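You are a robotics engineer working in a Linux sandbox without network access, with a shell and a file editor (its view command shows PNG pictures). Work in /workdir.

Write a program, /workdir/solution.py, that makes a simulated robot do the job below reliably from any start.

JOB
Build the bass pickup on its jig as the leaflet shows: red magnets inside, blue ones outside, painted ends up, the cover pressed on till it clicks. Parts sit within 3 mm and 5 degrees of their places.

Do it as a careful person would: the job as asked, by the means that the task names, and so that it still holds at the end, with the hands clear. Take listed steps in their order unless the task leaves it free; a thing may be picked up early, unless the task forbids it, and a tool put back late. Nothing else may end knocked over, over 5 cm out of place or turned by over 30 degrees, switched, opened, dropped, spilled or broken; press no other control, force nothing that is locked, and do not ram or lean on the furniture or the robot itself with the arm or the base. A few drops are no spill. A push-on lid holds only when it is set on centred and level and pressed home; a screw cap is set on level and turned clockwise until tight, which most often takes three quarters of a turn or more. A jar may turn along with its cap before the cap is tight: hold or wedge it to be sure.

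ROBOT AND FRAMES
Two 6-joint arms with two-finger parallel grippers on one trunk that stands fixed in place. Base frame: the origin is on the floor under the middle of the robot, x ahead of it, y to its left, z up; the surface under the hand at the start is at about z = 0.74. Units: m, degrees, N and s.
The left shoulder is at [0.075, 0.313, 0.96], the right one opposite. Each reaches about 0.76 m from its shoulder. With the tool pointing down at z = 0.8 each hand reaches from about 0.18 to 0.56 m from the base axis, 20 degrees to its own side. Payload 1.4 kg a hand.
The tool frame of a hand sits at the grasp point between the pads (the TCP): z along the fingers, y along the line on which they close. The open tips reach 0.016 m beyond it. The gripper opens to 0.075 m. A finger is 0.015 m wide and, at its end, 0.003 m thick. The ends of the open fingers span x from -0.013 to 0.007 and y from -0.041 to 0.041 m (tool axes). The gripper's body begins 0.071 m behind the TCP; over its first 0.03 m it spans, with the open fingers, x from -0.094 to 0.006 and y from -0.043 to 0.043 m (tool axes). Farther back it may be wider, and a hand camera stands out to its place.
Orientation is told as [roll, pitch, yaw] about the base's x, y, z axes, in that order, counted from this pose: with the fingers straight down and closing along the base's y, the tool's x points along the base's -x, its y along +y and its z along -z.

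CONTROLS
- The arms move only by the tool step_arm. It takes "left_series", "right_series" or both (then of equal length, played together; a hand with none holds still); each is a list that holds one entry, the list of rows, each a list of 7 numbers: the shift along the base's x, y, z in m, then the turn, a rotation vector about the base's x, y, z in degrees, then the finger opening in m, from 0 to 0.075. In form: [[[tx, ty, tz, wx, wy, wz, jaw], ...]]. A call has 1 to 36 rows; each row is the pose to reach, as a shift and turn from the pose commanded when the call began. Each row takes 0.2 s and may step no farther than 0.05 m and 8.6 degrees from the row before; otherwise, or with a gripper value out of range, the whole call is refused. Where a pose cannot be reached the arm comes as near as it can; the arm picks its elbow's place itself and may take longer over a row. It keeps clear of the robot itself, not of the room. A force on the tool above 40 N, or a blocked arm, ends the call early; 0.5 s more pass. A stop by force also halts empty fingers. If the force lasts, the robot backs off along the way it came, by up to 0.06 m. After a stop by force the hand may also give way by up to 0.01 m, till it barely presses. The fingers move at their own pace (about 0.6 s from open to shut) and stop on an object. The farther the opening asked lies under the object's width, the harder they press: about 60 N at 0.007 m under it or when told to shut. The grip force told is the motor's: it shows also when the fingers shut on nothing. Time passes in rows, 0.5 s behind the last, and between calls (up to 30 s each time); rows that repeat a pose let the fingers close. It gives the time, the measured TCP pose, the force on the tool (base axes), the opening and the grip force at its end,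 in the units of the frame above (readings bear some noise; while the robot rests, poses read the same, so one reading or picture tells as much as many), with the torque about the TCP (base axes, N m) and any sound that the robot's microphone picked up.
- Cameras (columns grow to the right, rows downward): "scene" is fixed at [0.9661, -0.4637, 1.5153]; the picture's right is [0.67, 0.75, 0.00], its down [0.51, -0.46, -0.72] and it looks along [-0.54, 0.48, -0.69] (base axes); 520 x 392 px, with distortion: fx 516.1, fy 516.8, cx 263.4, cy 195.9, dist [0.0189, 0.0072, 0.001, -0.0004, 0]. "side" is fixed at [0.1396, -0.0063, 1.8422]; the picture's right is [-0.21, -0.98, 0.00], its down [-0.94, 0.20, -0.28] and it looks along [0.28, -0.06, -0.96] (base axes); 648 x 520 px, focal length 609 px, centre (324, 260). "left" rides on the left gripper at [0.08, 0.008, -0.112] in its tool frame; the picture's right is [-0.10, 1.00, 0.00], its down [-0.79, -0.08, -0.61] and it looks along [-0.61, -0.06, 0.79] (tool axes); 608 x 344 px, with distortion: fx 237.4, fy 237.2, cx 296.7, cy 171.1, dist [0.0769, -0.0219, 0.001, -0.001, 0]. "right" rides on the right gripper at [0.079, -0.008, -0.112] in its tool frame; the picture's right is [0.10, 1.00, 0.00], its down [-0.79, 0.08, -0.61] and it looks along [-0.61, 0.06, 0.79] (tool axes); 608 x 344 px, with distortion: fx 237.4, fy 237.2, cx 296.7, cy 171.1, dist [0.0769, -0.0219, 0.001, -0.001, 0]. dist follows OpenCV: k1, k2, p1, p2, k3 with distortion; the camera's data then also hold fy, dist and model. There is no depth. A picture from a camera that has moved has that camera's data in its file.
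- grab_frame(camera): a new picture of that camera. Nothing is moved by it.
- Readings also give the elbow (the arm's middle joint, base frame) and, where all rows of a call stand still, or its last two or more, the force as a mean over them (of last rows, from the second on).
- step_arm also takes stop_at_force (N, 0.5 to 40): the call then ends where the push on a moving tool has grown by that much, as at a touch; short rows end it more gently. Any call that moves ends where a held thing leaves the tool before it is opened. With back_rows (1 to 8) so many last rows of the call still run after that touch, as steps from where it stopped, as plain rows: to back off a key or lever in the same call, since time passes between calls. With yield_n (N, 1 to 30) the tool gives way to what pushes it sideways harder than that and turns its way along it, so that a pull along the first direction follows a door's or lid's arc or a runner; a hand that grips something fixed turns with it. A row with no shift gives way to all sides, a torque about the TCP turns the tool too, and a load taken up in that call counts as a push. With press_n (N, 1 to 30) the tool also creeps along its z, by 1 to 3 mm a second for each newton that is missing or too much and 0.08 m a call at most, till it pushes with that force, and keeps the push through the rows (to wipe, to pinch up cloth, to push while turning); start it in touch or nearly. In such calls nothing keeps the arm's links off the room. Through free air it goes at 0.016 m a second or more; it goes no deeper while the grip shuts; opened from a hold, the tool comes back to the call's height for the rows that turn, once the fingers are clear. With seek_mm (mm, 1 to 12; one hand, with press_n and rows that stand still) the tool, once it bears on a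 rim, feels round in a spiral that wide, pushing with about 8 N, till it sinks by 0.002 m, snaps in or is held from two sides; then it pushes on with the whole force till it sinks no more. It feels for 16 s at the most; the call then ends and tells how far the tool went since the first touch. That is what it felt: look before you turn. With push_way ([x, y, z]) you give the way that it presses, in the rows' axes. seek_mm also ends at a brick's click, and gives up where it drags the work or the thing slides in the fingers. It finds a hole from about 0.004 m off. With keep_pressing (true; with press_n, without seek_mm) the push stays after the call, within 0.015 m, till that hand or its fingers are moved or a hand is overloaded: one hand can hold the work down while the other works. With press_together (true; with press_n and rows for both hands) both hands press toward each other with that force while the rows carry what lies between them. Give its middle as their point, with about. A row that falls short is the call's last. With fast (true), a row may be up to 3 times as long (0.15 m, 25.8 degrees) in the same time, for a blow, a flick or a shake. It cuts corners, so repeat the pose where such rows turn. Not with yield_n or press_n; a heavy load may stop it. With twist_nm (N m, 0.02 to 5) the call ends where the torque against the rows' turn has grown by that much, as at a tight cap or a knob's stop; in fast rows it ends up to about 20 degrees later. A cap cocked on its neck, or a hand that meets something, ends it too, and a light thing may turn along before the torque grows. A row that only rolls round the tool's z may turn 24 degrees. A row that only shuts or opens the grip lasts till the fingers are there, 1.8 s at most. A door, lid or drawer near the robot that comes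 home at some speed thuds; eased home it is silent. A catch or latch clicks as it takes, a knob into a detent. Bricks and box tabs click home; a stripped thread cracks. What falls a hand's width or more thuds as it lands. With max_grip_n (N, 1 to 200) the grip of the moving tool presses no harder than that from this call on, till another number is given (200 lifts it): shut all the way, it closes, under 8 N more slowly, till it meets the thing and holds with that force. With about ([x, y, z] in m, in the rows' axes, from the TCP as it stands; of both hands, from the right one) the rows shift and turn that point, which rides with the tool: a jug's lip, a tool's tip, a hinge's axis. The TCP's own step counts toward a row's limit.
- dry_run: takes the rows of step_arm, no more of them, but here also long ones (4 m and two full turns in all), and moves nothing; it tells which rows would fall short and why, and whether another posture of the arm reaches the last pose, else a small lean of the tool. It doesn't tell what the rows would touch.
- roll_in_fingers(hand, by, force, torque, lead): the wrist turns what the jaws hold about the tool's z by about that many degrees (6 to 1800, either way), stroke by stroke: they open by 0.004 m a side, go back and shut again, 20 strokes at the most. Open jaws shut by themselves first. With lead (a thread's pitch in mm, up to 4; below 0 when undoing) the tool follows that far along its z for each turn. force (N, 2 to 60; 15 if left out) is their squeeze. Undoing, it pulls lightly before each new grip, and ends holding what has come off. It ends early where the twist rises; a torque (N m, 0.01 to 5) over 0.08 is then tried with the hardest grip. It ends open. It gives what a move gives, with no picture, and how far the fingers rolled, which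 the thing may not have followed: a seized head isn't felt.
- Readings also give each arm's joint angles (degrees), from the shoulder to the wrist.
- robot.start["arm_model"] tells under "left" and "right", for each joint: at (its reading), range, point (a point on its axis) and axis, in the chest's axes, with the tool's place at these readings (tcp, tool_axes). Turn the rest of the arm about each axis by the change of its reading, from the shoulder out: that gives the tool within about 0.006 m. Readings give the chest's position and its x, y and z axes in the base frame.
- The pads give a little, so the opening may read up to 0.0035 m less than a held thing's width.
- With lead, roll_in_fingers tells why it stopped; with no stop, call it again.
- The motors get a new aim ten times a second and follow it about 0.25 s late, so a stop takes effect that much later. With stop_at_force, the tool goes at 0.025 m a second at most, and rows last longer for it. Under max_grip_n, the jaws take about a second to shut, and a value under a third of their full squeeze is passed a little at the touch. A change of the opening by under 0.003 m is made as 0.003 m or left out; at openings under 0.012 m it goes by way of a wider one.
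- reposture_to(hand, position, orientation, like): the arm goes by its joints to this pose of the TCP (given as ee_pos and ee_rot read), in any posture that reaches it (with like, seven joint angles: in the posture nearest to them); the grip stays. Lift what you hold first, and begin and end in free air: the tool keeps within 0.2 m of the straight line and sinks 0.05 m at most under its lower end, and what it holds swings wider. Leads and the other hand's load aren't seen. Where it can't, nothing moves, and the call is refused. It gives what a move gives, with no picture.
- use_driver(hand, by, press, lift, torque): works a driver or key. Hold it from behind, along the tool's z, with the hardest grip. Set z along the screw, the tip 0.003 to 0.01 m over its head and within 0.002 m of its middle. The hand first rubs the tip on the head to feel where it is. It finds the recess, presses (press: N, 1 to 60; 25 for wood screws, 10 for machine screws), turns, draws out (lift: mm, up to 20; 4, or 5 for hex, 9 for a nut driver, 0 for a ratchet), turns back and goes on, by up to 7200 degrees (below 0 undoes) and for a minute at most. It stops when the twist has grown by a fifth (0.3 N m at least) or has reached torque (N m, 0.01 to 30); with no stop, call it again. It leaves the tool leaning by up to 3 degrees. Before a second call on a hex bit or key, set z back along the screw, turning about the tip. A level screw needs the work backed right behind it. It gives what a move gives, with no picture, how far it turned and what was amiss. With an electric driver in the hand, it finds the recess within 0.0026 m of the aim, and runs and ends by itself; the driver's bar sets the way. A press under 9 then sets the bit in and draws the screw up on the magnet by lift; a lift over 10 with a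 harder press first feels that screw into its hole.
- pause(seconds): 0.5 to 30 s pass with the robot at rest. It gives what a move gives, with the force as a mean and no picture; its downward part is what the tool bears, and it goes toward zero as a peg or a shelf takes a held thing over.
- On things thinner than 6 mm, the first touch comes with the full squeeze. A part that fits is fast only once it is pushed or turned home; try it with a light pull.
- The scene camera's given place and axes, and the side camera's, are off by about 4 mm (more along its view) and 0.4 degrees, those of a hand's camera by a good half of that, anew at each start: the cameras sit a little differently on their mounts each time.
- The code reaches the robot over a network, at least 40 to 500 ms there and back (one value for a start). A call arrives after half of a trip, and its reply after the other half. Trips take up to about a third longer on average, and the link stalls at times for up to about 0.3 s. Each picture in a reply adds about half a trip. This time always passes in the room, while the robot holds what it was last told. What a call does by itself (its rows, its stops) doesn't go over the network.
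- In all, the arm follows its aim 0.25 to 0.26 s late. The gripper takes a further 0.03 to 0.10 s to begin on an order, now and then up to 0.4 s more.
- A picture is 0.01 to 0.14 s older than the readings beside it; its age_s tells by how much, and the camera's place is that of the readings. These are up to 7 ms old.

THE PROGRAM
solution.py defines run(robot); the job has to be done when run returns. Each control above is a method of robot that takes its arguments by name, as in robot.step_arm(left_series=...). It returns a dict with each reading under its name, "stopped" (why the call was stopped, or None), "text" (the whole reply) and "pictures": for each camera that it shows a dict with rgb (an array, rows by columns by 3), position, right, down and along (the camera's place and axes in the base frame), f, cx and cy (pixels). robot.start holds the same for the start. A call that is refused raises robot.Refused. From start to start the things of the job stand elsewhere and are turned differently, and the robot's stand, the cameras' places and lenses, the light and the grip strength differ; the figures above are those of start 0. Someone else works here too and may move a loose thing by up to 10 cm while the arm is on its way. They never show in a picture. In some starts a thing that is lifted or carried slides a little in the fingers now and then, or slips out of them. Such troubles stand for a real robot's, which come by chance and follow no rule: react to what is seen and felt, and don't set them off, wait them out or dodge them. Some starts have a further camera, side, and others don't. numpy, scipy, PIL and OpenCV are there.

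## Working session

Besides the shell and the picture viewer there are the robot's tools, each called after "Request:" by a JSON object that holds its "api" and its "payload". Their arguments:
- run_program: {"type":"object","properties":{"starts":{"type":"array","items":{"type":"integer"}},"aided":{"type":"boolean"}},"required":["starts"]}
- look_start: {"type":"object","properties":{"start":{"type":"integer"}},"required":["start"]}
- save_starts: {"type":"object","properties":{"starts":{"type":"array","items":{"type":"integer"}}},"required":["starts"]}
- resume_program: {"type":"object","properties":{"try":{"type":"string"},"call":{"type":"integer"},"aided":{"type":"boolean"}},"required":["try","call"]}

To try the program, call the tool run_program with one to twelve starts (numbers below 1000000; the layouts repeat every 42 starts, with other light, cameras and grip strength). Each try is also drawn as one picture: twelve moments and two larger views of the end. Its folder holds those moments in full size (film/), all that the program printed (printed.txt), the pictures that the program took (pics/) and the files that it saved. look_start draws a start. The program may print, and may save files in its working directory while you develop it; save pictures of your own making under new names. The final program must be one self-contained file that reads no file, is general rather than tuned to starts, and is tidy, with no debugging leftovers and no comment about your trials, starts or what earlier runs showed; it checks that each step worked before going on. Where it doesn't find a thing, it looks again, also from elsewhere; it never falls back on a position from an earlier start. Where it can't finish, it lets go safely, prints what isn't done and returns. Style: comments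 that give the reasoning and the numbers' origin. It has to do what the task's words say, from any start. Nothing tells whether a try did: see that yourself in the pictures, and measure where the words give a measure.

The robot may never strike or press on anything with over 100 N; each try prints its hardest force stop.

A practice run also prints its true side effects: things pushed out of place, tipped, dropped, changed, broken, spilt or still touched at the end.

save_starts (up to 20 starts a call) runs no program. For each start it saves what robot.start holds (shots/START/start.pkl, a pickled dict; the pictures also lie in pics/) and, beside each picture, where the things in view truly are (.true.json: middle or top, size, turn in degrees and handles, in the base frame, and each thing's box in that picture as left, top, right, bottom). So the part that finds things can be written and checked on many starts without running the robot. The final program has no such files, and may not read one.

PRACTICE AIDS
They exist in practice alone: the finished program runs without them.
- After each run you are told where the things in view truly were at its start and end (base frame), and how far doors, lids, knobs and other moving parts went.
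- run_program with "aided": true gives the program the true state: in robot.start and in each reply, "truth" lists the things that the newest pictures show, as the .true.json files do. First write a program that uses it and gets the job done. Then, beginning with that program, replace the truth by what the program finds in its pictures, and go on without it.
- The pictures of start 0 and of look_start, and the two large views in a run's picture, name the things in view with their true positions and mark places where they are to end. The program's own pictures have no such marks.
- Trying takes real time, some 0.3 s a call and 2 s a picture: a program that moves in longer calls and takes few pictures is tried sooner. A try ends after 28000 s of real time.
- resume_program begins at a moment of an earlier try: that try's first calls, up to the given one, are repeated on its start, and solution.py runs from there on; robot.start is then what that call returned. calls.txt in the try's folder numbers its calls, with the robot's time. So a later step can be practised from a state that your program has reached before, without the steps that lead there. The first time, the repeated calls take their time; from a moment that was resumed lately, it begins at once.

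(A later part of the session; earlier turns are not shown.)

```bash
cd /workdir && sed -n 1,150p src/6_job.py; echo ......; sed -n 330,567p src/6_job.py
```

```text
# ---------------------------------------------------------------- the job

# How far a part may be from where it is expected (x, y, z in mm, then degrees).
MOVED_A_LITTLE = spread(6, 6, 1, 2, 2, 6)               # nudged; from farther off a new survey finds it
JUST_GRIPPED = spread(1.2, 1.2, 1.2, 0.7, 2.5, 0.5)     # the pads leave a plate free to turn about y only
MAGNET_GRIPPED = spread(0.7, 0.3, 0.5, 0.4, 0.6, 0.01)  # pictures tell little of its depth and tilt
SLIPPED = spread(5, 1, 5, 1, 8, 1)                      # along the pads
MAGNET_SLIPPED = spread(0.7, 0.3, 5, 0.4, 4, 0.01)      # its weight draws it along its axis
JUST_LEFT = spread(1.2, 1.2, 3, 2.5, 2.5, 1.5)          # on its guides, but perhaps not down
MAGNET_LEFT = spread(0.5, 0.5, 3, 1, 1, 0.01)           # likewise in its bore

# Where a part is aimed beside its guides, time after time, in steps of what a lead-in catches.
# It is seen least well along x, toward the camera.
AIMS = [(0, 0), (0, 0), (1, 0), (-1, 0), (2, 0), (-2, 0), (0, 0.7), (0, -0.7)]
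GRIP = 45.0                         # N: the parts are hard, and the baseplate's weight twists it in the pads
DRAG = 25.0                         # mm, room for a finger and its play beside a part
SETBACKS = 10                       # so many are put up with for one part
ROUNDS = 90                         # four times what eight parts take if each is moved twice and checked

# Places from which the table is looked over, in rounds: back from the jig, across to the hand's
# own side, height, and yaw toward the other side. Until the jig is seen they count from straight
# ahead, near the end of the hands' reach.
STRAIGHT_AHEAD = (520, 0)
LOOKOUTS = ([(110, 90, 890, 0), (110, 220, 890, 0), (110, 330, 890, 0)],
            [(200, 360, 880, 0), (200, 190, 880, 0), (200, 30, 880, 0)],
            [(70, 10, 860, 30), (60, 160, 860, 40), (50, 290, 860, 40), (70, 420, 870, 40)],
            [(50, 340, 850, -50), (50, 200, 850, -50), (60, 70, 850, -50), (170, 70, 850, -70)])


class Builder:
    """Carries the job out, one part after the other."""

    def __init__(self, robot):
        self.bench = bench = Bench()
        self.arms = [Arm(robot, name, bench.belief) for name in ("left", "right")]
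        self.parked = set(self.arms)
        self.random = np.random.default_rng(0)
        self.setbacks = 0           # since a part was last seated
        self.seated = {}            # seat: the part that has been seen to sit in it
        baseplate, coil, top_plate, _ = bench.plates
        # The leaflet's steps. The baseplate rests on a pad 1.1 mm over the jig. Guides: the jig's
        # pins, the baseplate's pins, the coil's bores, the red magnets, and for the cover the top
        # plate's rim and then the coil's.
        self.steps = {
            "baseplate": [Seat("brass", bench.jig, flat(0, 0, 16.1), 11)],
            "coil": [Seat("copper", baseplate, flat(0, 0, 5), 10)],
            "magnets": [Seat(colour, coil, flat(x, 0, 0), 14) for x, colour in zip(BORES, MAGNET_ROW)],
            "top plate": [Seat("black", coil, flat(0, 0, 14), 12)],
            "cover": [Seat("cream", coil, np.eye(4), 14, passing=Seat("cream", top_plate, np.eye(4), 4))],
        }

    # -- getting about

    def travel(self, arm, goal):
        """Takes the hand to a pose by way of the air over the parts. The way is made higher, and
        drawn back from the leaflet, until it passes everything with room to spare."""
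        if arm in self.parked:
            for other in self.arms:
                self.park(other)
            self.parked.discard(arm)
            arm.command_known = False
        arm.settle_command()
        start, body, ways = arm.pose(), arm.body(), []
        if arm.joints(goal)[1] < -3:
            raise Trouble(f"the {arm.name} arm does not reach that far")
        for back, height in ((0, 0), (0, 790), (0, 815), (0, 850), (50, 850), (110, 880), (170, 910)):
            out, over = (rigid((-back, 0, max(0, height - (apply(pose, body[:, :3])[:, 2] - body[:, 3]).min()))) @ pose
                         for pose in (start, goal))
            up = np.vstack([arm.q, arm.line(start, out)])
            down = np.vstack([arm.line(over, goal), arm.within_limits(arm.joints(goal)[0])])
            path = np.vstack([up, np.linspace(up[-1], down[0], 40), down])
            spare = self.bench.clearance(arm.spheres(path, body))
            # Far from its ends the way needs more room, as the arm trails its aim at speed.
            to_ends = np.min([norm((arm.pose(path) - pose)[:, :3, 3], axis=1) for pose in (start, goal)], 0)
            wanted = np.minimum(min(spare[0], spare[-1], 8) - 1 + to_ends / 6, 22)
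            ways.append(((spare - wanted).min(), path[1:]))
            if ways[-1][0] >= 0:
                break
        self.must(arm, arm.follow(max(ways, key=lambda way: way[0])[1]))

    def park(self, arm):
        if arm not in self.parked:
            self.travel(arm, tool_pose((260, 400 * arm.side, 940)))
            self.parked.add(arm)

    @staticmethod
    def must(arm, done):
        if arm.load and arm.gap < arm.load_width - 5:
            raise Trouble(f"the {arm.load.name} slipped out of the fingers")
        if not done:
            raise Trouble(f"the {arm.name} arm stopped short: {arm.reply['stopped'] or 'out of reach'}")

    # -- looking

    def go_to_lookout(self, arm, back, across, height, yaw):
        """Returns whether the hand could be taken there, or nearly."""
        jig = self.bench.jig.pose
        x, y = (STRAIGHT_AHEAD if jig is None else jig[:2, 3]) - 3 * self.chance(2)
        pose = arm.within_reach(tool_pose((x - back, y + arm.side * across, height), -arm.side * yaw * DEG))
        if arm.joints(pose)[1] <= 0:
            return False
        self.travel(arm, pose)
        return True

    def survey(self):
        """Looks over the table with both hands and finds all loose parts anew, from more places
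        as long as something is missing."""
        bench, views, adrift = self.bench, [], []
        for part in bench.boards + bench.plates + bench.magnets:
            if part not in self.seated.values():
                bench.forget(part)
        try:
            for lookouts in LOOKOUTS:
                for arm in sorted(self.arms, key=self.parked.__contains__):
                    for lookout in lookouts:
                        if self.go_to_lookout(arm, *lookout):
                            views.append(arm.look())
                            if not bench.sight_jig(views[-1]) and bench.jig.pose is None:
                                adrift.append(views[-1])
                if bench.jig.pose is not None:
                    while adrift:
                        bench.sight_jig(adrift.pop())
                    bench.find_slabs(views)
                    if bench.leaflet is None:
                        bench.find_leaflet(views)
                    bench.find_magnets(views)
                    note("survey", *[f"\n  {t.name} {t.pose[:3, 3].round(1)} {yaw_of(t.pose) / DEG:.0f} {tilt_of(t.pose) / DEG:.0f}" for t in bench.known()])
                    if all(part.pose is not None for part in bench.plates + bench.magnets):
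                        return
        finally:
            for view in views:
                bench.belief.drop(view)

    def look(self, arm, part=None, slack=np.zeros((6, 6))):
        """Takes a picture and measures the part in the hand, the plates near it and, last, the
        given part, whose fit is returned. Over bare table, the jig and the boards in the
        background tell the hand's height."""
        bench, view = self.bench, arm.look()
        try:
            if arm.load:
                foot = np.r_[(arm.pose() @ arm.hold)[:3, 3], 0]
                # A magnet is measured only in the open, as a bore's rim can pass for its own.
                if arm.load.shape.kind == "plate" or bench.clearance(foot[None]) > 15:
                    self.measure_load(arm, view)
                view.held = [(arm.load.shape, inv(arm.mount) @ arm.hold)]
            others = [thing for thing in bench.known() if thing is not part and thing not in bench.magnets]
            near = [thing for thing in others if norm((thing.pose - arm.pose())[:2, 3]) < thing.shape.size[0] / 2 + 70]
            if not any([bench.measure(view, thing).good for thing in near]):
......
            self.let_go(arm)
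            self.survey()
        else:
            self.let_go(arm)
            self.bench.put(part, flat(*pose[:2, 3], TABLE, yaw_of(pose)), SIGHTED_LEVEL, self.bench.jig)
            self.inspect(part)
            note("left", part.name, part.pose[:3, 3])

    def let_go(self, arm):
        """Opens just clear of what is between the fingers, rises, and then opens wide."""
        arm.load = None
        self.must(arm, arm.grip(max(arm.opening, arm.gap + PLAY_TO_LEAVE[1] + 1)))
        self.must(arm, arm.slide_to(drawn_back(arm.pose(), 30)))
        self.must(arm, arm.grip(75))

    def gauge(self, arm, seat, turn):
        """Looks, and returns the held part's twist from where it meets a seat's guides, the turns
        of shoulder and wrist that take it there, and what each of the wrist's turns does to it."""
        self.look(arm)
        pose, count = arm.pose() @ arm.hold, 4 if arm.load.shape.kind == "plate" else 3
        moving, steered = [1, 3, 4, 5][:count], [0, 1, 2, 5][:count]
        off = to_twist(inv(lifted(seat.pose, seat.entry) @ turn) @ pose)
        rates, change, wanted = arm.rates(pose, arm.true()), np.zeros(6), -off
        wanted[2] = min(wanted[2] - 0.5, 0)
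        change[moving] = np.linalg.solve(rates[np.ix_(steered, moving)], wanted[steered])
        note("thread", off, change / DEG)
        return off, change, rates * change * WRIST

    def line_up(self, arm, seat, turn):
        """Brings the held part from over its guides down to them. Moves of the whole arm scatter
        by more than the lead-ins catch. So the wrist alone lines the part up, allowing for the arc
        on which the shoulder alone then lowers it. Returns False if the part hangs aslant."""
        reach = arm.load.shape.size[0] / 2 - 6
        self.must(arm, arm.slide_to(lifted(seat.pose, seat.entry + 5.5) @ turn @ inv(arm.hold)))
        for step in range(10):
            off, change, shares = self.gauge(arm, seat, turn)
            x, y, *_, yaw = shares.sum(1)
            if norm(off[3:5]) > 4 * DEG or reach * abs(off[4]) > 2:
                return False
            if np.hypot(x, abs(y) + reach * abs(yaw)) < 0.5 + 0.08 * step or off[2] - reach * abs(off[4]) < 0.3:
                break
            self.must(arm, arm.trim(change * (np.maximum(norm(shares[:2], axis=0), reach * abs(shares[5])) > 0.3)))
        self.must(arm, arm.dip(change[1] + 0.6 * DEG))
        return True

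    def coax(self, arm, seat, turn):
        """Returns whether the held part gets onto the guides. While it stays on top of them it is
        pushed lightly and rubbed round and round, ever wider."""
        reach = arm.load.shape.size[0] / 2 - 6
        for wiggle in (2, 4, 5.5, 7, 0):
            off, change, _ = self.gauge(arm, seat, turn)
            beside, high_end = norm(off[:2]), off[2] + reach * abs(off[4])
            # An error along the line of sight shows both beside and below.
            if beside < 5 and high_end < -2.5 - max(beside - 1.5, 0):
                note("threaded")
                return True
            if not wiggle or off[2] < 1 and beside > 4 or abs(off[4]) > 5 * DEG:
                break
            self.must(arm, arm.push(arm.hold[:3, 3], 3, change * WRIST, wiggle))
        if not wiggle:
            self.learn_depth(arm, off[2])
        note("missed")
        return False

    # -- pressing on a part

    def touch(self, part):
        """Sets a hand's fingertips on a part: to either side of the row of magnets or, on the
        cover, beyond its ends. Returns the arm and the corner of the fingertips that touches."""
        (_, width, height), corners, ways = part.shape.size, lower_corner(LEANS), []
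        for arm, (yaw, gap) in product(self.arms, [(0, max(width - 13, 0))] + [(90 * DEG, 75)] * (part.shape is COVER)):
            leant = [tool_pose(height * UP, yaw, lean) @ rigid(-tip) for lean, tip in zip(LEANS, corners)]
            tools = symmetries(part.shape)[:, None] @ leant
            costs = effort(self.bench, arm, lifted(part.pose @ tools, 1), [gap], part)
            costs = costs + (LEANS / (15 * DEG)) ** 2 + yaw + self.chance(1)
            turn, lean = np.unravel_index(costs.argmin(), costs.shape)
            ways.append((costs.min(), arm, gap, tools[turn, lean], corners[lean]))
        cost, arm, gap, tool, corner = min(ways, key=lambda way: way[0])
        note("press", arm.name, gap, tilt_of(tool) / DEG - 180, cost)
        if cost >= NEVER:
            raise Trouble(f"no hand can press on the {part.name}")
        arm.opening = gap
        self.travel(arm, lifted(part.pose @ tool, 40))
        self.look(arm, part)
        self.descend(arm, part, tool, 16, (-3, 0.6), 4, 2)
        return arm, corner

    def release(self, arm, part):
        arm.settle_command()
        arm.ease()
        self.let_go(arm)
        self.bench.belief.loosen(part, JUST_LEFT)

    def press(self, part):
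        """Presses on a part that is on its guides: lightly, or on the cover in steps of rising
        force till it clicks. The last step is just under the 40 N at which the robot stops."""
        arm, corner = self.touch(part)
        for force in (4, 10, 15, 20, 24, 28, 32, 35, 38) if part.shape is COVER else (4, 8):
            if self.snapped or not arm.push(corner, force, wiggle=2 * (force < 9)):
                break
            note("pushed", force, arm.reply[arm.name + "_wrist_force"], arm.swell, point(inv(part.pose) @ arm.pose(), corner))
        self.release(arm, part)

    def drag(self, part):
        """Draws a part that no hand can grip some way into the open, under the fingertips."""
        (length, width, _), ways = part.shape.size, ring(16)
        outline = apply(part.pose, rectangle(length - 4, width - 4, 0, 8)[0] + 3 * UP)
        moved = outline + np.multiply.outer(np.linspace(0.2, 1, 5) * DRAG, ways)[:, :, None]
        spare = self.bench.clearance(np.concatenate([moved, 0 * moved[..., :1]], -1), part, table=0)
        # A step counts only if those before it are free too. Toward the robot is the more open.
        gains = np.cumprod(spare > 0, 0) * (np.minimum(spare, 15) + 5 - 4 * ways[:, 0])
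        way = ways[(gains.sum(0) + 3 * self.chance(len(ways))).argmax()]
        arm, corner = self.touch(part)
        start = arm.pose()
        note("drag", part.name, way, gains.sum(0).round())
        for distance in np.arange(0, DRAG + 36, 10):        # the soft joints leave it some 25 mm behind
            ahead = arm.joints(rigid(distance * way) @ start)[0]
            if not arm.push(corner, 4, ahead - arm.q) or (arm.pose() - start)[:3, 3] @ way > DRAG - 5:
                break
            note("dragged", (arm.pose() - start)[:3, 3])
        self.release(arm, part)

    @property
    def snapped(self):
        return any(arm.snapped for arm in self.arms)

    # -- the whole job

    def open_seats(self):
        """The empty seats of the first step that isn't done."""
        for seats in self.steps.values():
            if any(seat not in self.seated for seat in seats):
                return [seat for seat in seats if seat not in self.seated]
        return []

    def advance(self, seats):
        """Does the next thing toward filling one of the seats."""
        bench = self.bench
        parts = [part for part in bench.plates + bench.magnets if part.pose is not None
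                 and part not in self.seated.values() and any(seat.colour == part.shape.colour for seat in seats)]
        if not parts:
            raise Trouble(f"the {seats[0].colour} part is not found")
        arrived = [part for part in parts if bench.jig.covers(part.pose[:3, 3])]
        if any(self.settle(part, seats) for part in arrived):
            return
        route = plan(bench, self.arms, arrived or parts, seats, self.chance)
        note("route", route.part.name, describe(route))
        if route.cost >= NEVER:
            if route.part.shape.kind != "upright":
                self.drag(route.part)
            raise Trouble(f"no hand could grip the {route.part.name} where it lay")
        if not self.take(route):
            return
        if route.seat.entry:
            self.deliver(route.arm, route.seat)
        else:
            self.set_down(route.arm, [route.seat])

    def chance(self, shape):
        """Random numbers that grow with each setback, so that what failed isn't simply repeated."""
        return self.random.random(shape) * 2 * min(self.setbacks, 5)

    def settle(self, part, seats):
        """Checks a part that is on the jig, and presses it home if it is on its guides but not
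        down. Returns whether it then sits in one of the seats."""
        for pressed in (False, True):
            self.inspect(part)
            seat = min((seat for seat in seats if seat.colour == part.shape.colour),
                       key=lambda seat: norm((seat.pose - part.pose)[:2, 3]))
            beside, above, turned = seat.offset_of(part.pose, part.shape)
            note("left", part.name, beside, above, turned / DEG)
            if beside > 2 or above > seat.entry - 3 or turned > 8 * DEG or part.shape.tipping is not None:
                return False
            if self.snapped if part.shape is COVER else above < (1.8 if part.shape.kind == "plate" else 2.5):
                self.seat(part, seat)
                return True
            if not pressed:
                self.press(part)
        if part.shape is COVER:
            raise Trouble("the cover does not click")
        return False

    def seat(self, part, seat):
        """Notes that a part sits in its seat, which then tells its pose best. Only the top plate
        has so much play that it is measured again, as the cover has to pass it."""
        self.bench.put(part, seat.pose, SEATED_LOOSELY if part.shape is TOP_PLATE else SEATED, seat.base)
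        self.seated[seat], self.setbacks = part, 0
        if part.shape is TOP_PLATE:
            self.inspect(part)
            note("top plate", to_twist(inv(seat.pose) @ part.pose))

    def free_hands(self):
        """After a setback: a part that is still held is set down on the table."""
        for arm in self.arms:
            if arm not in self.parked and (arm.load or arm.opening < 75):
                arm.settle_command()
                if arm.load and arm.grip(0) and arm.gap > arm.load_width - 5:
                    self.must(arm, arm.slide_to(lifted(arm.pose(), 35)))
                    self.set_down(arm, table_seats(self.bench, arm.load))
                else:
                    self.let_go(arm)

    def build(self):
        """Works through the steps. After a setback it frees the hands and looks everything over anew."""
        sure = False
        for _ in range(ROUNDS):
            if not self.open_seats() or self.setbacks >= SETBACKS:
                return
            try:
                if not sure:
                    self.free_hands()
                    self.survey()
                    sure = True
                self.advance(self.open_seats())
            except (Trouble, np.linalg.LinAlgError) as trouble:
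                print("Setback:", trouble)
                note("TROUBLE", trouble)
                self.setbacks, sure = self.setbacks + 1, False

    def finish(self):
        """Leaves the hands empty and clear of the work, and tells how far the job has got."""
        for action in [self.free_hands] + [lambda arm=arm: self.park(arm) for arm in self.arms]:
            for _ in range(3):
                try:
                    action()
                    break
                except Trouble as trouble:
                    print("While clearing away:", trouble)
        undone = [name for name, seats in self.steps.items() if any(seat not in self.seated for seat in seats)]
        print("Not done: " + ", ".join(undone) if undone else "The pickup is built and its cover has clicked.")


def run(robot):
    builder = Builder(robot)
    try:
        builder.build()
    finally:
        builder.finish()
```

```bash
cd /workdir && cat t85.py; ls runs | tail -20; ls runs/045_start246; cat runs/045_start246/printed.txt
```

```text
import glob,re,collections
for d in sorted(glob.glob('runs/039_*')+glob.glob('runs/04[1-3]_*')):
    seq=[];route=''
    for l in list(open(d+'/notes.txt'))+['x']:
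        if ' descend ' in l:
            v=[float(x) for x in re.findall(r'-?\d+\.\d+',l)];seq.append(v[2]);name=l.split('descend ')[1].split(' [')[0];call=l.split()[0]
        elif '!!' not in l:
            if len(seq)>=3:print(d[5:],call,route[:75],seq)
            seq=[]
            if ' route ' in l or ' press ' in l:route=l.split('] ')[1].strip()
043_start231
043_start232
043_start233
043_start234
043_start235
044_start236
044_start237
044_start238
044_start239
044_start240
044_start241
044_start242
044_start243
044_start244
044_start245
044_start246
044_start247
045_start242
045_start246
046_start246
calls.txt
film
film.png
pics
printed.txt
solution.py
Setback: the blue magnet is not where it was
Setback: the fingers do not get down to the blue magnet
Setback: the fingers do not get down to the blue magnet
Setback: the fingers do not get down to the blue magnet
Setback: the right arm stopped short: stopped in row 2 (right hand): the force on the tool passed its limit at 44 N (the readings are from after the stop); the commanded pose is now the measured one
Setback: the top plate slipped out of the fingers
The pickup is built and its cover has clicked.
```

```bash
cd /workdir && wc runs/045_start246/calls.txt && sed -n 205,232p runs/045_start246/calls.txt | cut -c1-330; ls runs/045_start246/pics | sed -n 100,130p; cat t86.py; cat replay.py
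```

```text
  567  2268 12370 runs/045_start246/calls.txt
205 436.6 s step_arm
206 436.8 s grab_frame
207 445.1 s step_arm
208 445.2 s grab_frame
209 448.0 s step_arm
210 448.1 s grab_frame
211 450.1 s step_arm
212 452.3 s step_arm
213 453.8 s step_arm
214 458.4 s step_arm
215 458.6 s grab_frame
216 462.0 s step_arm
217 462.1 s grab_frame
218 465.3 s step_arm
219 465.4 s grab_frame
220 469.2 s step_arm
221 470.1 s reposture_to
222 474.9 s step_arm
223 475.1 s grab_frame
224 478.5 s step_arm
225 478.6 s grab_frame
226 482.1 s step_arm
227 482.2 s grab_frame
228 499.1 s step_arm
229 499.9 s reposture_to
230 504.5 s step_arm
231 507.3 s step_arm
232 507.4 s grab_frame
131_right.png
134_right.json
134_right.png
136_right.json
136_right.png
138_right.json
138_right.png
140_right.json
140_right.png
146_right.json
146_right.png
149_right.json
149_right.png
151_right.json
151_right.png
153_right.json
153_right.png
156_right.json
156_right.png
160_right.json
160_right.png
162_right.json
162_right.png
164_right.json
164_right.png
166_right.json
166_right.png
168_right.json
168_right.png
175_right.json
175_right.png
import pickle,numpy as np,collections
D=sum([pickle.load(open(f,'rb')) for f in ('d0.pkl','d1.pkl')],[]);print(len({d[0] for d in D}),'runs')
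G=collections.defaultdict(list)
for d in D:G[d[4],d[3],min(d[5],2)].append(d)
for k,v in sorted(G.items()):
    m=np.array([d[6] for d in v]);e=np.array([d[7] for d in v]);f=np.array([d[8] for d in v])
    print(k,len(v),'miss',np.percentile(m,[0,10,50,90,100]).round(1),'err',np.percentile(e,[0,50,100]).round(1),'fz',np.percentile(f,[0,50,100]).round(1))
for d in D:
    if d[6]>3:print(d[:6],np.round(d[6:],1))
"""replay(run): runs the run's own solution.py (or the present src) against its log, keeping all views"""
import sys,glob,pickle,os,cv2
def replay(run,current=False,upto=10**9,quiet=True,hook=None,keep=()):
    d=sorted(glob.glob(f'/workdir/runs/{run}*'))[0];L=pickle.load(open(d+'/log.pkl','rb'));g={'__name__':'sol'}
    src=''.join(open(f).read() for f in sorted(glob.glob('/workdir/src/[0-9]*.py'))+['/workdir/devwrap.py']) if current else open(d+'/solution.py').read()
    exec(compile(src,'sol','exec'),g);g['DRAW']=False;g['_STATE']['replay']=True
    if quiet:g['print']=lambda *a,**k:None
    def unpack(r):
        r=dict(r);r['pictures']={c:dict(p,rgb=cv2.imdecode(p['rgb'],1)) for c,p in r['pictures'].items()};return r
    class End(BaseException):pass
    class R:
        start=unpack(L[0][2]);k=0;Refused=type('Refused',(Exception,),{})
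        def __getattr__(s,n):
            def call(**kw):
                R.k+=1
                if R.k>=len(L) or R.k>upto or L[R.k][0]!=n:raise End()
                return unpack(L[R.k][2])
            return call
    V={};ol=g['Arm'].look
    def look(self):
        v=ol(self);v.arm=self
        if R.k in keep:V[R.k]=v
        return v
    g['Arm'].look=look
    oi=g['Builder'].__init__
    def init(self,r):g['builder']=self;oi(self,r)
    g['Builder'].__init__=init
    if hook:hook(g)
    try:g['run'](R())
    except End:pass
    g['V']=V;g['L']=L;g['k']=R.k
    return g
```

```bash
cd /workdir && cat src/5_plan.py; cat src/4_world.py
```

```text
# ---------------------------------------------------------------- choosing how to hold a part

LEANS = np.arange(-52, 53, 4) * DEG
NEVER = 1e6                         # the cost of what can't be done
DETOUR = 5.0                        # the cost of setting a part down on the way

# The openings that the fingers go through, beyond the part's width. Shut, the pads give by 2 mm.
PLAY_TO_TAKE = np.array([-2.0, 12.0])       # twice the arm's worst scatter a side
PLAY_TO_LEAVE = np.array([-2.0, 5.0])       # just clear of it, as the pads spring back


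def symmetries(shape):
    """The turns about its upright axis that leave a part as it is."""
    return rigid(turn=np.outer(np.arange(0, 360, {"plate": 180, "upright": 15, "lying": 360}[shape.kind]) * DEG, UP))


def placings(shape):
    """The ways a part may be turned as it is brought to a seat, and the cost of each. A plate's
    holes take 4 degrees of slant about its length, which gains 13 mm of reach."""
    slants = np.array([0, -4, 4] if shape.kind == "plate" else [0]) * DEG
    turns = symmetries(shape)[:, None] @ rigid(turn=np.outer(slants, (1, 0, 0)))
    return turns.reshape(-1, 4, 4), np.tile(2.5 * (slants != 0), len(turns))


def grasps(shape):
    """The tool's poses in the part's axes (leans x kinds) and the cost of each."""
    length, _, height = shape.size
    if shape.kind == "upright":
        # Its axis should run through the pads, well up from their ends. Leant back, the camera
        # sees magnet and bore from the side, and their depth only badly.
        # Kinds: height on the axis, the depth behind the fingertips that meets it, cost.
        kinds = [(height - 6, 4.5, 0.0), (height - 4, 4.5, 0.7), (height - 7, 2, 1.5), (height - 7, 0, 3.0)]
        poses = [[tool_pose((0, 0, z), 0, lean) @ rigid(depth * UP - FINGERTIP) for z, depth, _ in kinds]
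                 for lean in LEANS]
        leaning = (LEANS / DEG - 4) / np.where(LEANS > 4 * DEG, 22, 12)
    elif shape.kind == "lying":
        # It is best taken near its painted end, so that the hand stays off the table once it stands.
        # Where it has rolled against something, a finger wedges it off, or they close on its two ends.
        # Kinds: place of the grip along and across it, yaw, cost.
        places = [(3, 0, 1.0), (6, 0, 0.0), (11, 0, 0.3)] + [(x, y, 9.0) for x in (5, length - 5) for y in (-9, 9)]
        kinds = [(x - length / 2, y, yaw, cost) for yaw in (0, np.pi) for x, y, cost in places]
        kinds += [(0, y, yaw, 2 + abs(y) / 3) for y in (-6, 0, 6) for yaw in (-np.pi / 2, np.pi / 2)]
        # Leant, the fingertips' lower corner is the middle of the grip; upright, it is half their width aside.
        asides = np.interp(LEANS / DEG, (-36, 0, 1, 36), (0, -7.5, 7.5, 0))
        corners = [tool_pose((x, 0, 0), 0, lean) @ rigid(-lower_corner(lean)) for x, lean in zip(asides, LEANS)]
        poses = [[flat(x, y, 0.8, yaw) @ corner for x, y, yaw, _ in kinds] for corner in corners]
        leaning = LEANS / DEG / 30
    else:
        # Plates are best held a little toward the camera, which then sees past their near end, and
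        # thin ones with the fingertips below their underside. One that is propped on an edge is
        # met by the lower finger first, lest it slip off.
        # Kinds: place along and across the plate, height of the fingertips' lower corner, cost.
        levels = [(0, height - 11, 0.0), (0, height - 7, 1.0)]
        if height < 6:
            levels = [(0, -2, 0.0), (0, 0.4, 0.8), (-2.5, 1.3, 3.0), (2.5, 1.3, 3.0), (-2.5, 2.6, 5.0), (2.5, 2.6, 5.0)]
        places = [(-10, 0), (-18, 0.4), (-2, 0.5), (8, 1.5), (-27, 2.5), (20, 4),
                  (10 - length / 2, 6), (length / 2 - 10, 6)]
        kinds = [(x, y, z, cost + more) for x, cost in places for y, z, more in levels]
        poses = [[tool_pose((x, y, z + 7.5 * abs(np.sin(lean))), 0, lean) @ rigid(-FINGERTIP) for x, y, z, _ in kinds]
                 for lean in LEANS]
        leaning = LEANS / DEG / (14 if height < 6 else 20)
    return np.array(poses), np.array(kinds)[:, -1] + leaning[:, None] ** 2


def effort(bench, arm, tools, gaps, part):
    """The cost of coming down to each pose with the fingers at each of the gaps: NEVER if it is
    out of reach or the hand would touch anything but the part, and more the nearer either is.
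    The last degrees of room are dear, as a closer look may move the goal by some mm."""
    shape, tools = tools.shape[:-2], tools.reshape(-1, 4, 4)
    costs, hand = np.full(len(tools), NEVER), hand_spheres(*gaps)
    q, room = arm.joints(tools)
    open_ = np.flatnonzero(room > 1.5)
    if len(open_):
        open_ = open_[bench.clearance(arm.spheres(q[open_], hand), part) > -0.1]
    if len(open_):
        room = np.minimum(room[open_], arm.joints(drawn_back(tools[open_], 35), q[open_])[1] + 1)
        spheres, up = arm.spheres(q[open_], hand), (drawn_back(tools[open_], 1) - tools[open_])[:, None, :, 3]
        spare = np.min([bench.clearance(spheres + rise * up, part) for rise in (4, 14, 30)], 0)
        cost = ((12 - room).clip(0) / 5) ** 2 + (6.5 - room).clip(0) ** 2 + (3.5 - spare).clip(0) ** 2 / 2
        costs[open_] = np.where((room > 1.5) & (spare > 0), cost, NEVER)
    return costs.reshape(shape)


class Seat:
    """Where a part of a colour goes, relative to the thing that bears it. entry: how far above
    that it meets the pins or the bore that guide it; 0 for a place on the table. passing: the
    seat of a guide that it has to pass before."""

    def __init__(self, colour, base, offset, entry=0.0, passing=None):
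        self.colour, self.base, self.offset, self.entry = colour, base, offset, entry
        self.guides = [passing, self] if passing else [self]

    @property
    def pose(self):
        return self.base.pose @ self.offset

    @property
    def drop(self):
        """How high over its seat the part is let go. One that is guided slides the last few mm,
        which keeps the fingers off what lies under it and off the magnets beside it."""
        return (5.5 if self.colour in UPRIGHT_MAGNET else 3) if self.entry else 0.5

    def offset_of(self, pose, shape):
        """How far a part in that pose is beside and above the seat, and how far it is turned."""
        off = min(to_twist(inv(self.pose @ symmetries(shape)) @ pose), key=lambda off: norm(off[3:]))
        return norm(off[:2]), off[2], norm(off[3:5] if shape.kind == "upright" else off[3:])


class Route:
    """One pick and place: the arm, the part's pose as it is taken (one of its symmetries), the
    tool's pose in those axes, and the seat."""

    def __init__(self, cost, arm, part, turn, grasp, seat):
        self.cost, self.arm, self.part, self.turn, self.grasp, self.seat = cost, arm, part, turn, grasp, seat

    @property
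    def tool(self):
        return self.part.pose @ self.turn @ self.grasp


def table_seats(bench, part, tipped=False):
    """Free places on the table between the robot and the jig, where both hands reach. tipped:
    a fallen part is let go there so that it falls over rightly."""
    places = np.array([(x, y, TABLE) for x in range(310, 480, 20) for y in range(-160, 161, 20)], float)
    spare = bench.clearance(np.c_[places + 5 * UP, np.zeros(len(places))][:, None], part, table=0)
    costs = norm(places[:, :2] - (400, 0), axis=1) - 2 * np.minimum(spare, 90)
    costs[spare < min(part.shape.size[0] / 2 + 20, spare.max())] = NEVER
    posture, span = (part.shape.tipping, 360) if tipped else (np.eye(4), 360 / len(symmetries(part.shape)))
    seats = []
    for _ in range(3):
        if costs.min() < NEVER:
            place = places[costs.argmin()]
            costs[norm(places - place, axis=1) < 70] = NEVER
            seats += [Seat(part.shape.colour, bench.jig, inv(bench.jig.pose) @ flat(*place, yaw) @ posture)
                      for yaw in np.arange(0, span, 45) * DEG]
    return seats


def goals(bench, part, seats):
    """Where a part is to go next. One that has fallen over is first righted on the table."""
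    if part.shape.tipping is not None:
        return table_seats(bench, part, tipped=True)
    return [seat for seat in seats if seat.colour == part.shape.colour]


def plan(bench, arms, parts, seats, chance):
    """The cheapest way to bring one of the parts to a seat of its colour. Where no grasp suits
    both ends, the route ends on the table, from where the part can be taken anew or by the other
    hand. chance(shape) gives random costs."""
    def costs(arm, part, poses, play):      # poses x leans x kinds
        tools, widths = poses[:, None, None] @ grasps(part.shape)[0], part.shape.width_in(grasps(part.shape)[0][0])
        table = np.empty(tools.shape[:3])
        for width in set(widths):
            table[:, :, widths == width] = effort(bench, arm, tools[:, :, widths == width], width + play, part)
        return table

    def best(arm, part, total, seat):
        turn, lean, kind = np.unravel_index(total.argmin(), total.shape)
        return Route(total.min(), arm, part, symmetries(part.shape)[turn], grasps(part.shape)[0][lean, kind], seat)

    takes, puts, routes, ends = {}, {}, [], {part: goals(bench, part, seats) for part in parts}
    for part in parts:
        turns, slanting = placings(part.shape)
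        for arm in arms:
            take = costs(arm, part, part.pose @ symmetries(part.shape), PLAY_TO_TAKE) + grasps(part.shape)[1]
            takes[arm, part] = take + chance((len(LEANS), 1)) + chance(take.shape[2])
            for seat in ends[part]:
                if (arm, seat) not in puts:
                    put = costs(arm, part, lifted(seat.pose, seat.drop) @ turns, PLAY_TO_LEAVE)
                    puts[arm, seat] = (put + slanting[:, None, None]).min(0) + chance(1)
                routes.append(best(arm, part, takes[arm, part] + puts[arm, seat], seat))
    if min(route.cost for route in routes) > DETOUR + 2:
        part = min(takes, key=lambda pair: takes[pair].min())[1]
        for rest in table_seats(bench, part):
            there = {arm: costs(arm, part, rest.pose @ symmetries(part.shape), PLAY_TO_TAKE).min(0) for arm in arms}
            onward = min((there[arm] + grasps(part.shape)[1] + puts[arm, seat]).min()
                         for arm in arms for seat in ends[part])
            # Setting down goes with any grasp of a lean if it goes with the highest.
            down = {arm: cost if part.shape.kind == "lying" else cost.min(1, keepdims=True)
                    for arm, cost in there.items()}
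            routes += [best(arm, part, takes[arm, part] + down[arm] + onward + DETOUR, rest) for arm in arms]
    return min(routes, key=lambda route: route.cost)


# ---------------------------------------------------------------- the things on the table

# How far a thing may be from where it is put down in the belief (x, y, z in mm, then degrees).
ANYWHERE_LEVEL = spread(40, 40, 0.2, 0.05, 0.05, 15)
GUESSED_LEVEL = spread(7, 7, 0.3, 0.2, 0.2, 5)          # from its patch of colour alone
GUESSED_LEANING = spread(7, 7, 6, 12, 10, 7)            # likewise, and perhaps propped on an edge
SIGHTED_LEVEL = spread(3, 3, 0.1, 0.05, 0.05, 2)        # from its edges, in one picture from afar
SIGHTED_LEANING = spread(2, 2, 3, 6, 4, 3)
SIGHTED_UPRIGHT = spread(2.5, 2.5, 0.5, 0.3, 0.3, 0.01)
SIGHTED_LYING = spread(1.5, 2, 0.4, 0.01, 0.5, 8)
BETWEEN_VIEWS = spread(1.5, 1.5, 1.5, 0.7, 0.7, 0.7)    # from where another picture shows it
SEATED = spread(0.25, 0.25, 0.2, 0.3, 0.1, 0.25)        # the play of a part on its pins
SEATED_LOOSELY = spread(0.8, 0.8, 0.2, 0.3, 0.1, 1)     # and on magnets, which have play themselves

LEFT_SHOULDER = (75, 313)               # x and y, from the task; the right one is opposite
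REACH = 670                             # at the table, with the hand leant as far as it goes
STAND_EDGE = np.float32([160, 865])     # x and z up to which the robot keeps its hands off its stand


class Thing(Placed):
    def __init__(self, name, shape):
        self.name, self.shape = name, shape
        self.postures = [shape]     # the shapes in which it may be found
        self.former = None          # its pose when it was lost sight of

    @property
    def heights(self):
        return apply(self.pose, self.shape.corners())[:, 2]

    def covers(self, places):
        """Which places lie over, in or under the thing."""
        return (np.abs((places - self.pose[:3, 3]) @ self.pose[:3, :2]) < self.shape.size[:2] / 2 + 3).all(-1)


class Bench:
    """What is known of the table and the things on it."""

    def __init__(self):
        self.belief = Belief()
        self.jig = Thing("jig", JIG)
        self.boards = [Thing("plate board", PLATE_BOARD), Thing("magnet board", MAGNET_BOARD)]
        self.plates = [Thing("baseplate", BASEPLATE), Thing("coil", COIL),
                       Thing("top plate", TOP_PLATE), Thing("cover", COVER)]
        self.magnets = [Thing(colour + " magnet", UPRIGHT_MAGNET[colour]) for colour in MAGNET_ROW]
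        self.leaflet = None

    def known(self):
        return [thing for thing in [self.jig] + self.boards + self.plates + self.magnets if thing.pose is not None]

    def put(self, thing, pose, covariance, beside=None):
        """Notes a thing at a pose that is known, within the covariance, relative to another."""
        sources = [(beside, carried(beside.pose, pose))] if beside else []
        thing.pose = pose
        self.belief.add(thing, covariance, *sources)

    def forget(self, thing):
        if thing.pose is not None:
            thing.former, thing.pose = thing.pose, None
            self.belief.drop(thing)

    def blockers(self, view, target=None):
        """What may hide the target from above: all but that which it lies on."""
        lowest = TABLE if target is None or target.pose is None else target.heights.min()
        return view.held + [(thing.shape, inv(view.pose) @ thing.pose) for thing in self.known()
                            if thing is not target and thing.heights.max() > lowest + 3]

    def on_table(self, places):
        """Which places a hand could reach, but for those behind the leaflet's face, whose drawings
        show the same parts."""
        inside = (norm(np.abs(places[..., :2]) - LEFT_SHOULDER, axis=-1) < REACH) & (places[..., 0] >= PLAN_X[0])
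        return inside if self.leaflet is None else inside & ~self.leaflet.covers(places)

    def in_sight(self, view, places):
        return view.shows(apply(inv(view.pose), places), self.blockers(view))

    def measure(self, view, thing, start=None, slack=np.zeros((6, 6))):
        """Measures a thing and learns from it, if it is found where it may be; returns the fit.
        start: where in the camera it was sighted. slack: how far it may have been moved."""
        expected, blockers = inv(view.pose) @ thing.pose, self.blockers(view, thing)
        covariance = self.belief.between(view, thing)[1] + slack
        if start is None:
            fit = view.fit(thing.shape, expected, covariance, blockers)
        else:
            fit = view.polish(thing.shape, start, expected, covariance, blockers)
        surprise = to_twist(inv(expected) @ fit.pose)
        fit.surprise = surprise @ np.linalg.solve(covariance, surprise)
        if fit.good:
            self.belief.loosen(thing, slack)
            self.belief.learn(view, thing, fit)
        return fit

    def sight_jig(self, view):
        """Looks for the jig all over a picture whose camera may be degrees off. The patch of
        colour gives the direction to it well, but not the distance. A corner of the leaflet or
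        of a board can pass for a corner of the jig, so at first most of it must show, amid wood."""
        jig, fits = self.jig, []
        for guess in patches([view], JIG, TABLE, 3):
            guess = inv(view.pose) @ guess
            away = np.r_[inv(guess)[:3, 3], 0, 0, 0]
            doubt = spread(5, 5, 2, 3, 3, 5) + np.outer(away, away) * 0.06 ** 2
            fits.append(view.fit(JIG, guess, doubt, self.blockers(view, jig)))
        for fit in sorted(fits, key=lambda fit: -fit.edges * fit.seen):
            if fit.good and fit.edges > 0.75 and fit.seen > 0.4:
                pose, wood = view.pose @ fit.pose, view.colour_at("wood", fit.pose, view.facing(JIG.halo, fit.pose, ()))
                if jig.pose is None and fit.edges > 0.85 and fit.seen > 0.65 and wood > 0.6:
                    self.put(jig, flat(*pose[:2, 3], TABLE, yaw_of(pose)), ANYWHERE_LEVEL)
                if jig.pose is not None and self.measure(view, jig, fit.pose).good:
                    return True
        return False

    def locate(self, views, shape, guess, covariance):
        """The poses near a guess that the nearest views find, each with how well they bear it out."""
        shown = [view.outline(shape, inv(view.pose) @ guess)[4] / norm((view.pose - guess)[:3, 3]) for view in views]
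        nearest, found = [views[k] for k in np.argsort(shown)[::-1][:4] if shown[k] > 0], []
        for view in nearest[:3]:
            fit = view.fit(shape, inv(view.pose) @ guess, covariance, self.blockers(view))
            pose, support = view.pose @ fit.pose, 0.0
            if fit.good and tilt_of(pose) < 38 * DEG:       # beyond that it would have toppled
                for other in nearest:
                    expected = inv(other.pose) @ pose
                    check = other.polish(shape, expected, expected, BETWEEN_VIEWS, self.blockers(other))
                    support += check.seen * (check.edges + 0.3 * check.colour - 0.6)
                found.append((support, pose))
        return found

    def room_for(self, shape, places):
        """Which places are on the table and not taken by a known plate that looks like the shape."""
        free = self.on_table(places)
        for plate in self.plates:
            if plate.pose is not None and plate.shape.tint == shape.tint:
                free &= ~plate.covers(places)
        return free

    def sightings(self, views, thing):
        """Where a plate or a board may be (support, shape, pose). It is most likely where it was,
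        and least likely overturned. One view that shows it all and well gives 0.7 of support.
        The longer the search goes on, the more of the less likely patches are tried."""
        cells, count, found = np.dstack([PLAN, np.full(PLAN.shape[:2], TABLE)]), max(3, len(views) // 2), []
        height, doubt = (TABLE, GUESSED_LEVEL) if thing in self.boards else (TABLE + 11, GUESSED_LEANING)
        guesses = [(1.0, shape, guess) for shape in thing.postures for guess in patches(
            views, shape, height if shape.tipping is None else TABLE + 4, count, self.room_for(shape, cells))]
        guesses += [(1.5, thing.shape, thing.former)] * (thing.former is not None)
        for favour, shape, guess in guesses:
            least = 0.6 if shape.tipping is None else 1.3
            found += [(favour * support, shape, pose) for support, pose in self.locate(views, shape, guess, doubt)
                      if support > least and self.room_for(shape, apply(pose, shape.corners(-8))).all()]
        note("slabs", thing.name, [(round(s, 2), thing.postures.index(h), p[:3, 3].round()) for s, h, p in found])
        return found

    def find_slabs(self, views):
        """Finds the plates and boards that aren't known. Those that can't have fallen over come
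        first; the boards come last, as the plates hide much of them. Whatever is found also
        helps to place the pictures."""
        for thing in sorted(self.plates, key=lambda plate: len(plate.postures)) + self.boards:
            found = self.sightings(views, thing) if thing.pose is None else []
            if found:
                _, thing.shape, pose = max(found, key=lambda item: item[0])
                if thing in self.boards:
                    self.put(thing, flat(*pose[:2, 3], TABLE, yaw_of(pose)), SIGHTED_LEVEL, self.jig)
                else:
                    self.put(thing, pose, SIGHTED_LEANING, self.jig)
                for view in views:
                    self.measure(view, thing)

    def surface(self, places):
        """The height of the topmost thing but a magnet at each of the places, or of the table."""
        heights = np.full(len(places), TABLE)
        for thing in self.known():
            local, size = apply(inv(thing.pose), places), thing.shape.size
            over = (np.abs(local[:, :2]) < size[:2] / 2 - 1).all(1) & (thing not in self.magnets)
            heights = np.maximum(heights, over * apply(thing.pose, local * (1, 1, 0) + size * UP)[:, 2])
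        return heights

    def footholds(self, place):
        """Where a magnet seen at about this place could have its foot: on the surface there, or
        in a hole that is near enough."""
        feet = [np.r_[place[:2], self.surface(place[None])]]
        for thing in self.known():
            bottom = thing.shape.size[2] - MAGNET_HOLE_DEPTH if thing in self.boards else 0
            holes = [point(thing.pose, (x, y, bottom)) for x, y, radius in thing.shape.holes if radius > 6]
            feet += [hole for hole in holes if norm((hole - place)[:2]) < 9.7]
        return feet

    def standing(self, patched, shape):
        """Upright magnets (support, pose), from points at which several views agree on a spot of paint."""
        found, length = [], shape.size[2]
        for view, spots, _ in patched:
            for spot in spots:
                points = np.array([view.ground(spot, TABLE + height) for height in range(2, 60, 2)])
                votes = np.zeros(len(points))
                for other, seen, streaks in patched:
                    pixels = other.pixels(points)
                    miss = norm(pixels[:, None] - seen, axis=2).min(1, initial=99)
                    shown = self.in_sight(other, points + UP)
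                    near = norm(points - other.pose[:3, 3], axis=1) < 380
                    votes += np.where(miss < 5, 1 - (miss / 6) ** 2, shown * (-0.5 * near - sample(streaks, pixels)))
                end = points[votes.argmax()]
                foot = min(self.footholds(end), key=lambda foot: abs(foot[2] + length - end[2]))
                if votes.max() > 1.3 and end[2] - foot[2] > length - 8:
                    found.append((votes.max(), rigid(foot)))
        return found

    def lying(self, patched, shape):
        """Lying magnets (support, pose). Their paint may show in a single view, so each spot of it
        is tried, on each surface, for steel that reaches out from it. The likeliest are checked
        by their edges."""
        views, guesses, half = [view for view, _, _ in patched], [], shape.size[0] / 2 - 2
        around = rigid(turn=np.outer(np.arange(0, 360, 10) * DEG, UP)) @ flat(half, 0, 0)
        levels = {TABLE} | {thing.heights[1::2].mean() for thing in self.known() if thing not in self.magnets}
        for view, spots, _ in patched:
            for spot, level in product(spots, levels):
                end = view.ground(spot, level + 9)
                poses = flat(*end[:2], level) @ around
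                poses = poses[np.abs(self.surface(poses[:, :3, 3]) - level) < 1.5]
                if len(poses) and self.on_table(end) and self.in_sight(view, end[None])[0]:
                    seeing = [item for item in patched if self.in_sight(item[0], end[None])[0]]
                    steel = [other.colour_at("steel", inv(other.pose) @ poses, shape.skin[:, :3])
                             - other.colour_at("steel", inv(other.pose) @ poses, shape.halo[:, :3])
                             - sample(streaks, other.pixels([end])) for other, _, streaks in seeing]
                    steel = np.average(steel, 0, [norm(end - other.pose[:3, 3]) ** -3 for other, _, _ in seeing])
                    guesses.append((steel.max(), poses[steel.argmax()]))
        tried = []
        for steel, pose in sorted(guesses, key=lambda guess: -guess[0]):
            if steel > 0.55 and len(tried) < 6 and all(norm((pose - other)[:3, 3]) > 5 for other in tried):
                tried.append(pose)
                note("lying", shape.colour, steel, pose[:3, 3].round(), yaw_of(pose) / DEG)
        found = [item for guess in tried for item in self.locate(views, shape, guess, SIGHTED_LYING)]
        return [(support, pose) for support, pose in found if support > 0.6]

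    def find_magnets(self, views):
        """Finds the magnets that aren't known."""
        for find, shapes, doubt in ((self.standing, UPRIGHT_MAGNET, SIGHTED_UPRIGHT),
                                    (self.lying, LYING_MAGNET, SIGHTED_LYING)):
            for colour, shape in shapes.items():
                wanted = [magnet for magnet in self.magnets if magnet.pose is None and magnet.shape.colour == colour]
                found = find([(view, *view.spots(colour)) for view in views], shape) if wanted else []
                for _, pose in sorted(found, key=lambda item: -item[0]):
                    taken = any(norm((magnet.pose - pose)[:2, 3]) < 10
                                for magnet in self.magnets if magnet.pose is not None)
                    if wanted and not taken and self.on_table(pose[:3, 3]):
                        wanted[0].shape = shape
                        self.put(wanted.pop(0), pose, doubt, self.jig)

    def find_leaflet(self, views):
        """The leaflet's foot is the first band of paper beyond the jig that is wider than the
        jig. Its ends are where wood is seen again; unseen table counts as leaflet."""
        paper = cv2.blur(top_view(views, "paper", TABLE), (3, 5), anchor=(1, 0))
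        beyond = PLAN_X > self.jig.pose[0, 3] + 72
        rows = np.flatnonzero(beyond & ((paper > 0.55).sum(1) * PLAN_STEP > 260))
        foot, right, left = self.jig.pose[0, 3] + 80, PLAN_Y[0], PLAN_Y[-1]
        if len(rows):
            band = paper[rows[0] + 1]
            middle = np.median(PLAN_Y[paper[rows[0]] > 0.55])
            foot = PLAN_X[rows[0]] - 2
            right = PLAN_Y[(band < -0.5) & (PLAN_Y < middle)].max(initial=right)
            left = PLAN_Y[(band < -0.5) & (PLAN_Y > middle)].min(initial=left)
        # It leans back by 26 degrees and is 320 mm high; its stand is behind it.
        pose = rigid((foot, (left + right) / 2, TABLE), (0, 26 * DEG, 0)) @ rigid((75, 0, 0))
        self.leaflet = Thing("leaflet", Shape((150, left - right, 320), None))
        self.put(self.leaflet, pose, SEATED, self.jig)

    def clearance(self, spheres, but=None, table=TABLE):
        """The least distance between each set of spheres (... x n x 4: middle, radius) and the
        table, the robot's stand or anything on the table. Things count as boxes with round upright edges."""
        middles, radii = np.float32(spheres[..., :3]), np.float32(spheres[..., 3])
        to_stand = norm((middles[..., ::2] - STAND_EDGE).clip(0), axis=-1)
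        least = (np.minimum(middles[..., 2] - table, to_stand) - radii).min(-1)
        for thing in self.known() + [self.leaflet] * (self.leaflet is not None):
            (length, width, height), back = thing.shape.size, np.float32(inv(thing.pose))
            boxes = [(0, 0, height / 2, length, width, height, thing.shape.corner)]
            boxes += [(x, y, height + high / 2, long, wide, high, 0) for x, y, long, wide, high in thing.shape.posts]
            local = middles @ back[:3, :3].T + back[:3, 3]
            for box in np.float32(boxes) if thing is not but else []:
                x, y, z = np.moveaxis(np.abs(local - box[:3]) - box[3:6] / 2, -1, 0)
                side = np.hypot((x + box[6]).clip(0), (y + box[6]).clip(0)) - box[6]
                least = np.minimum(least, (np.hypot(side.clip(0), z.clip(0)) - radii).min(-1))
        return least
```

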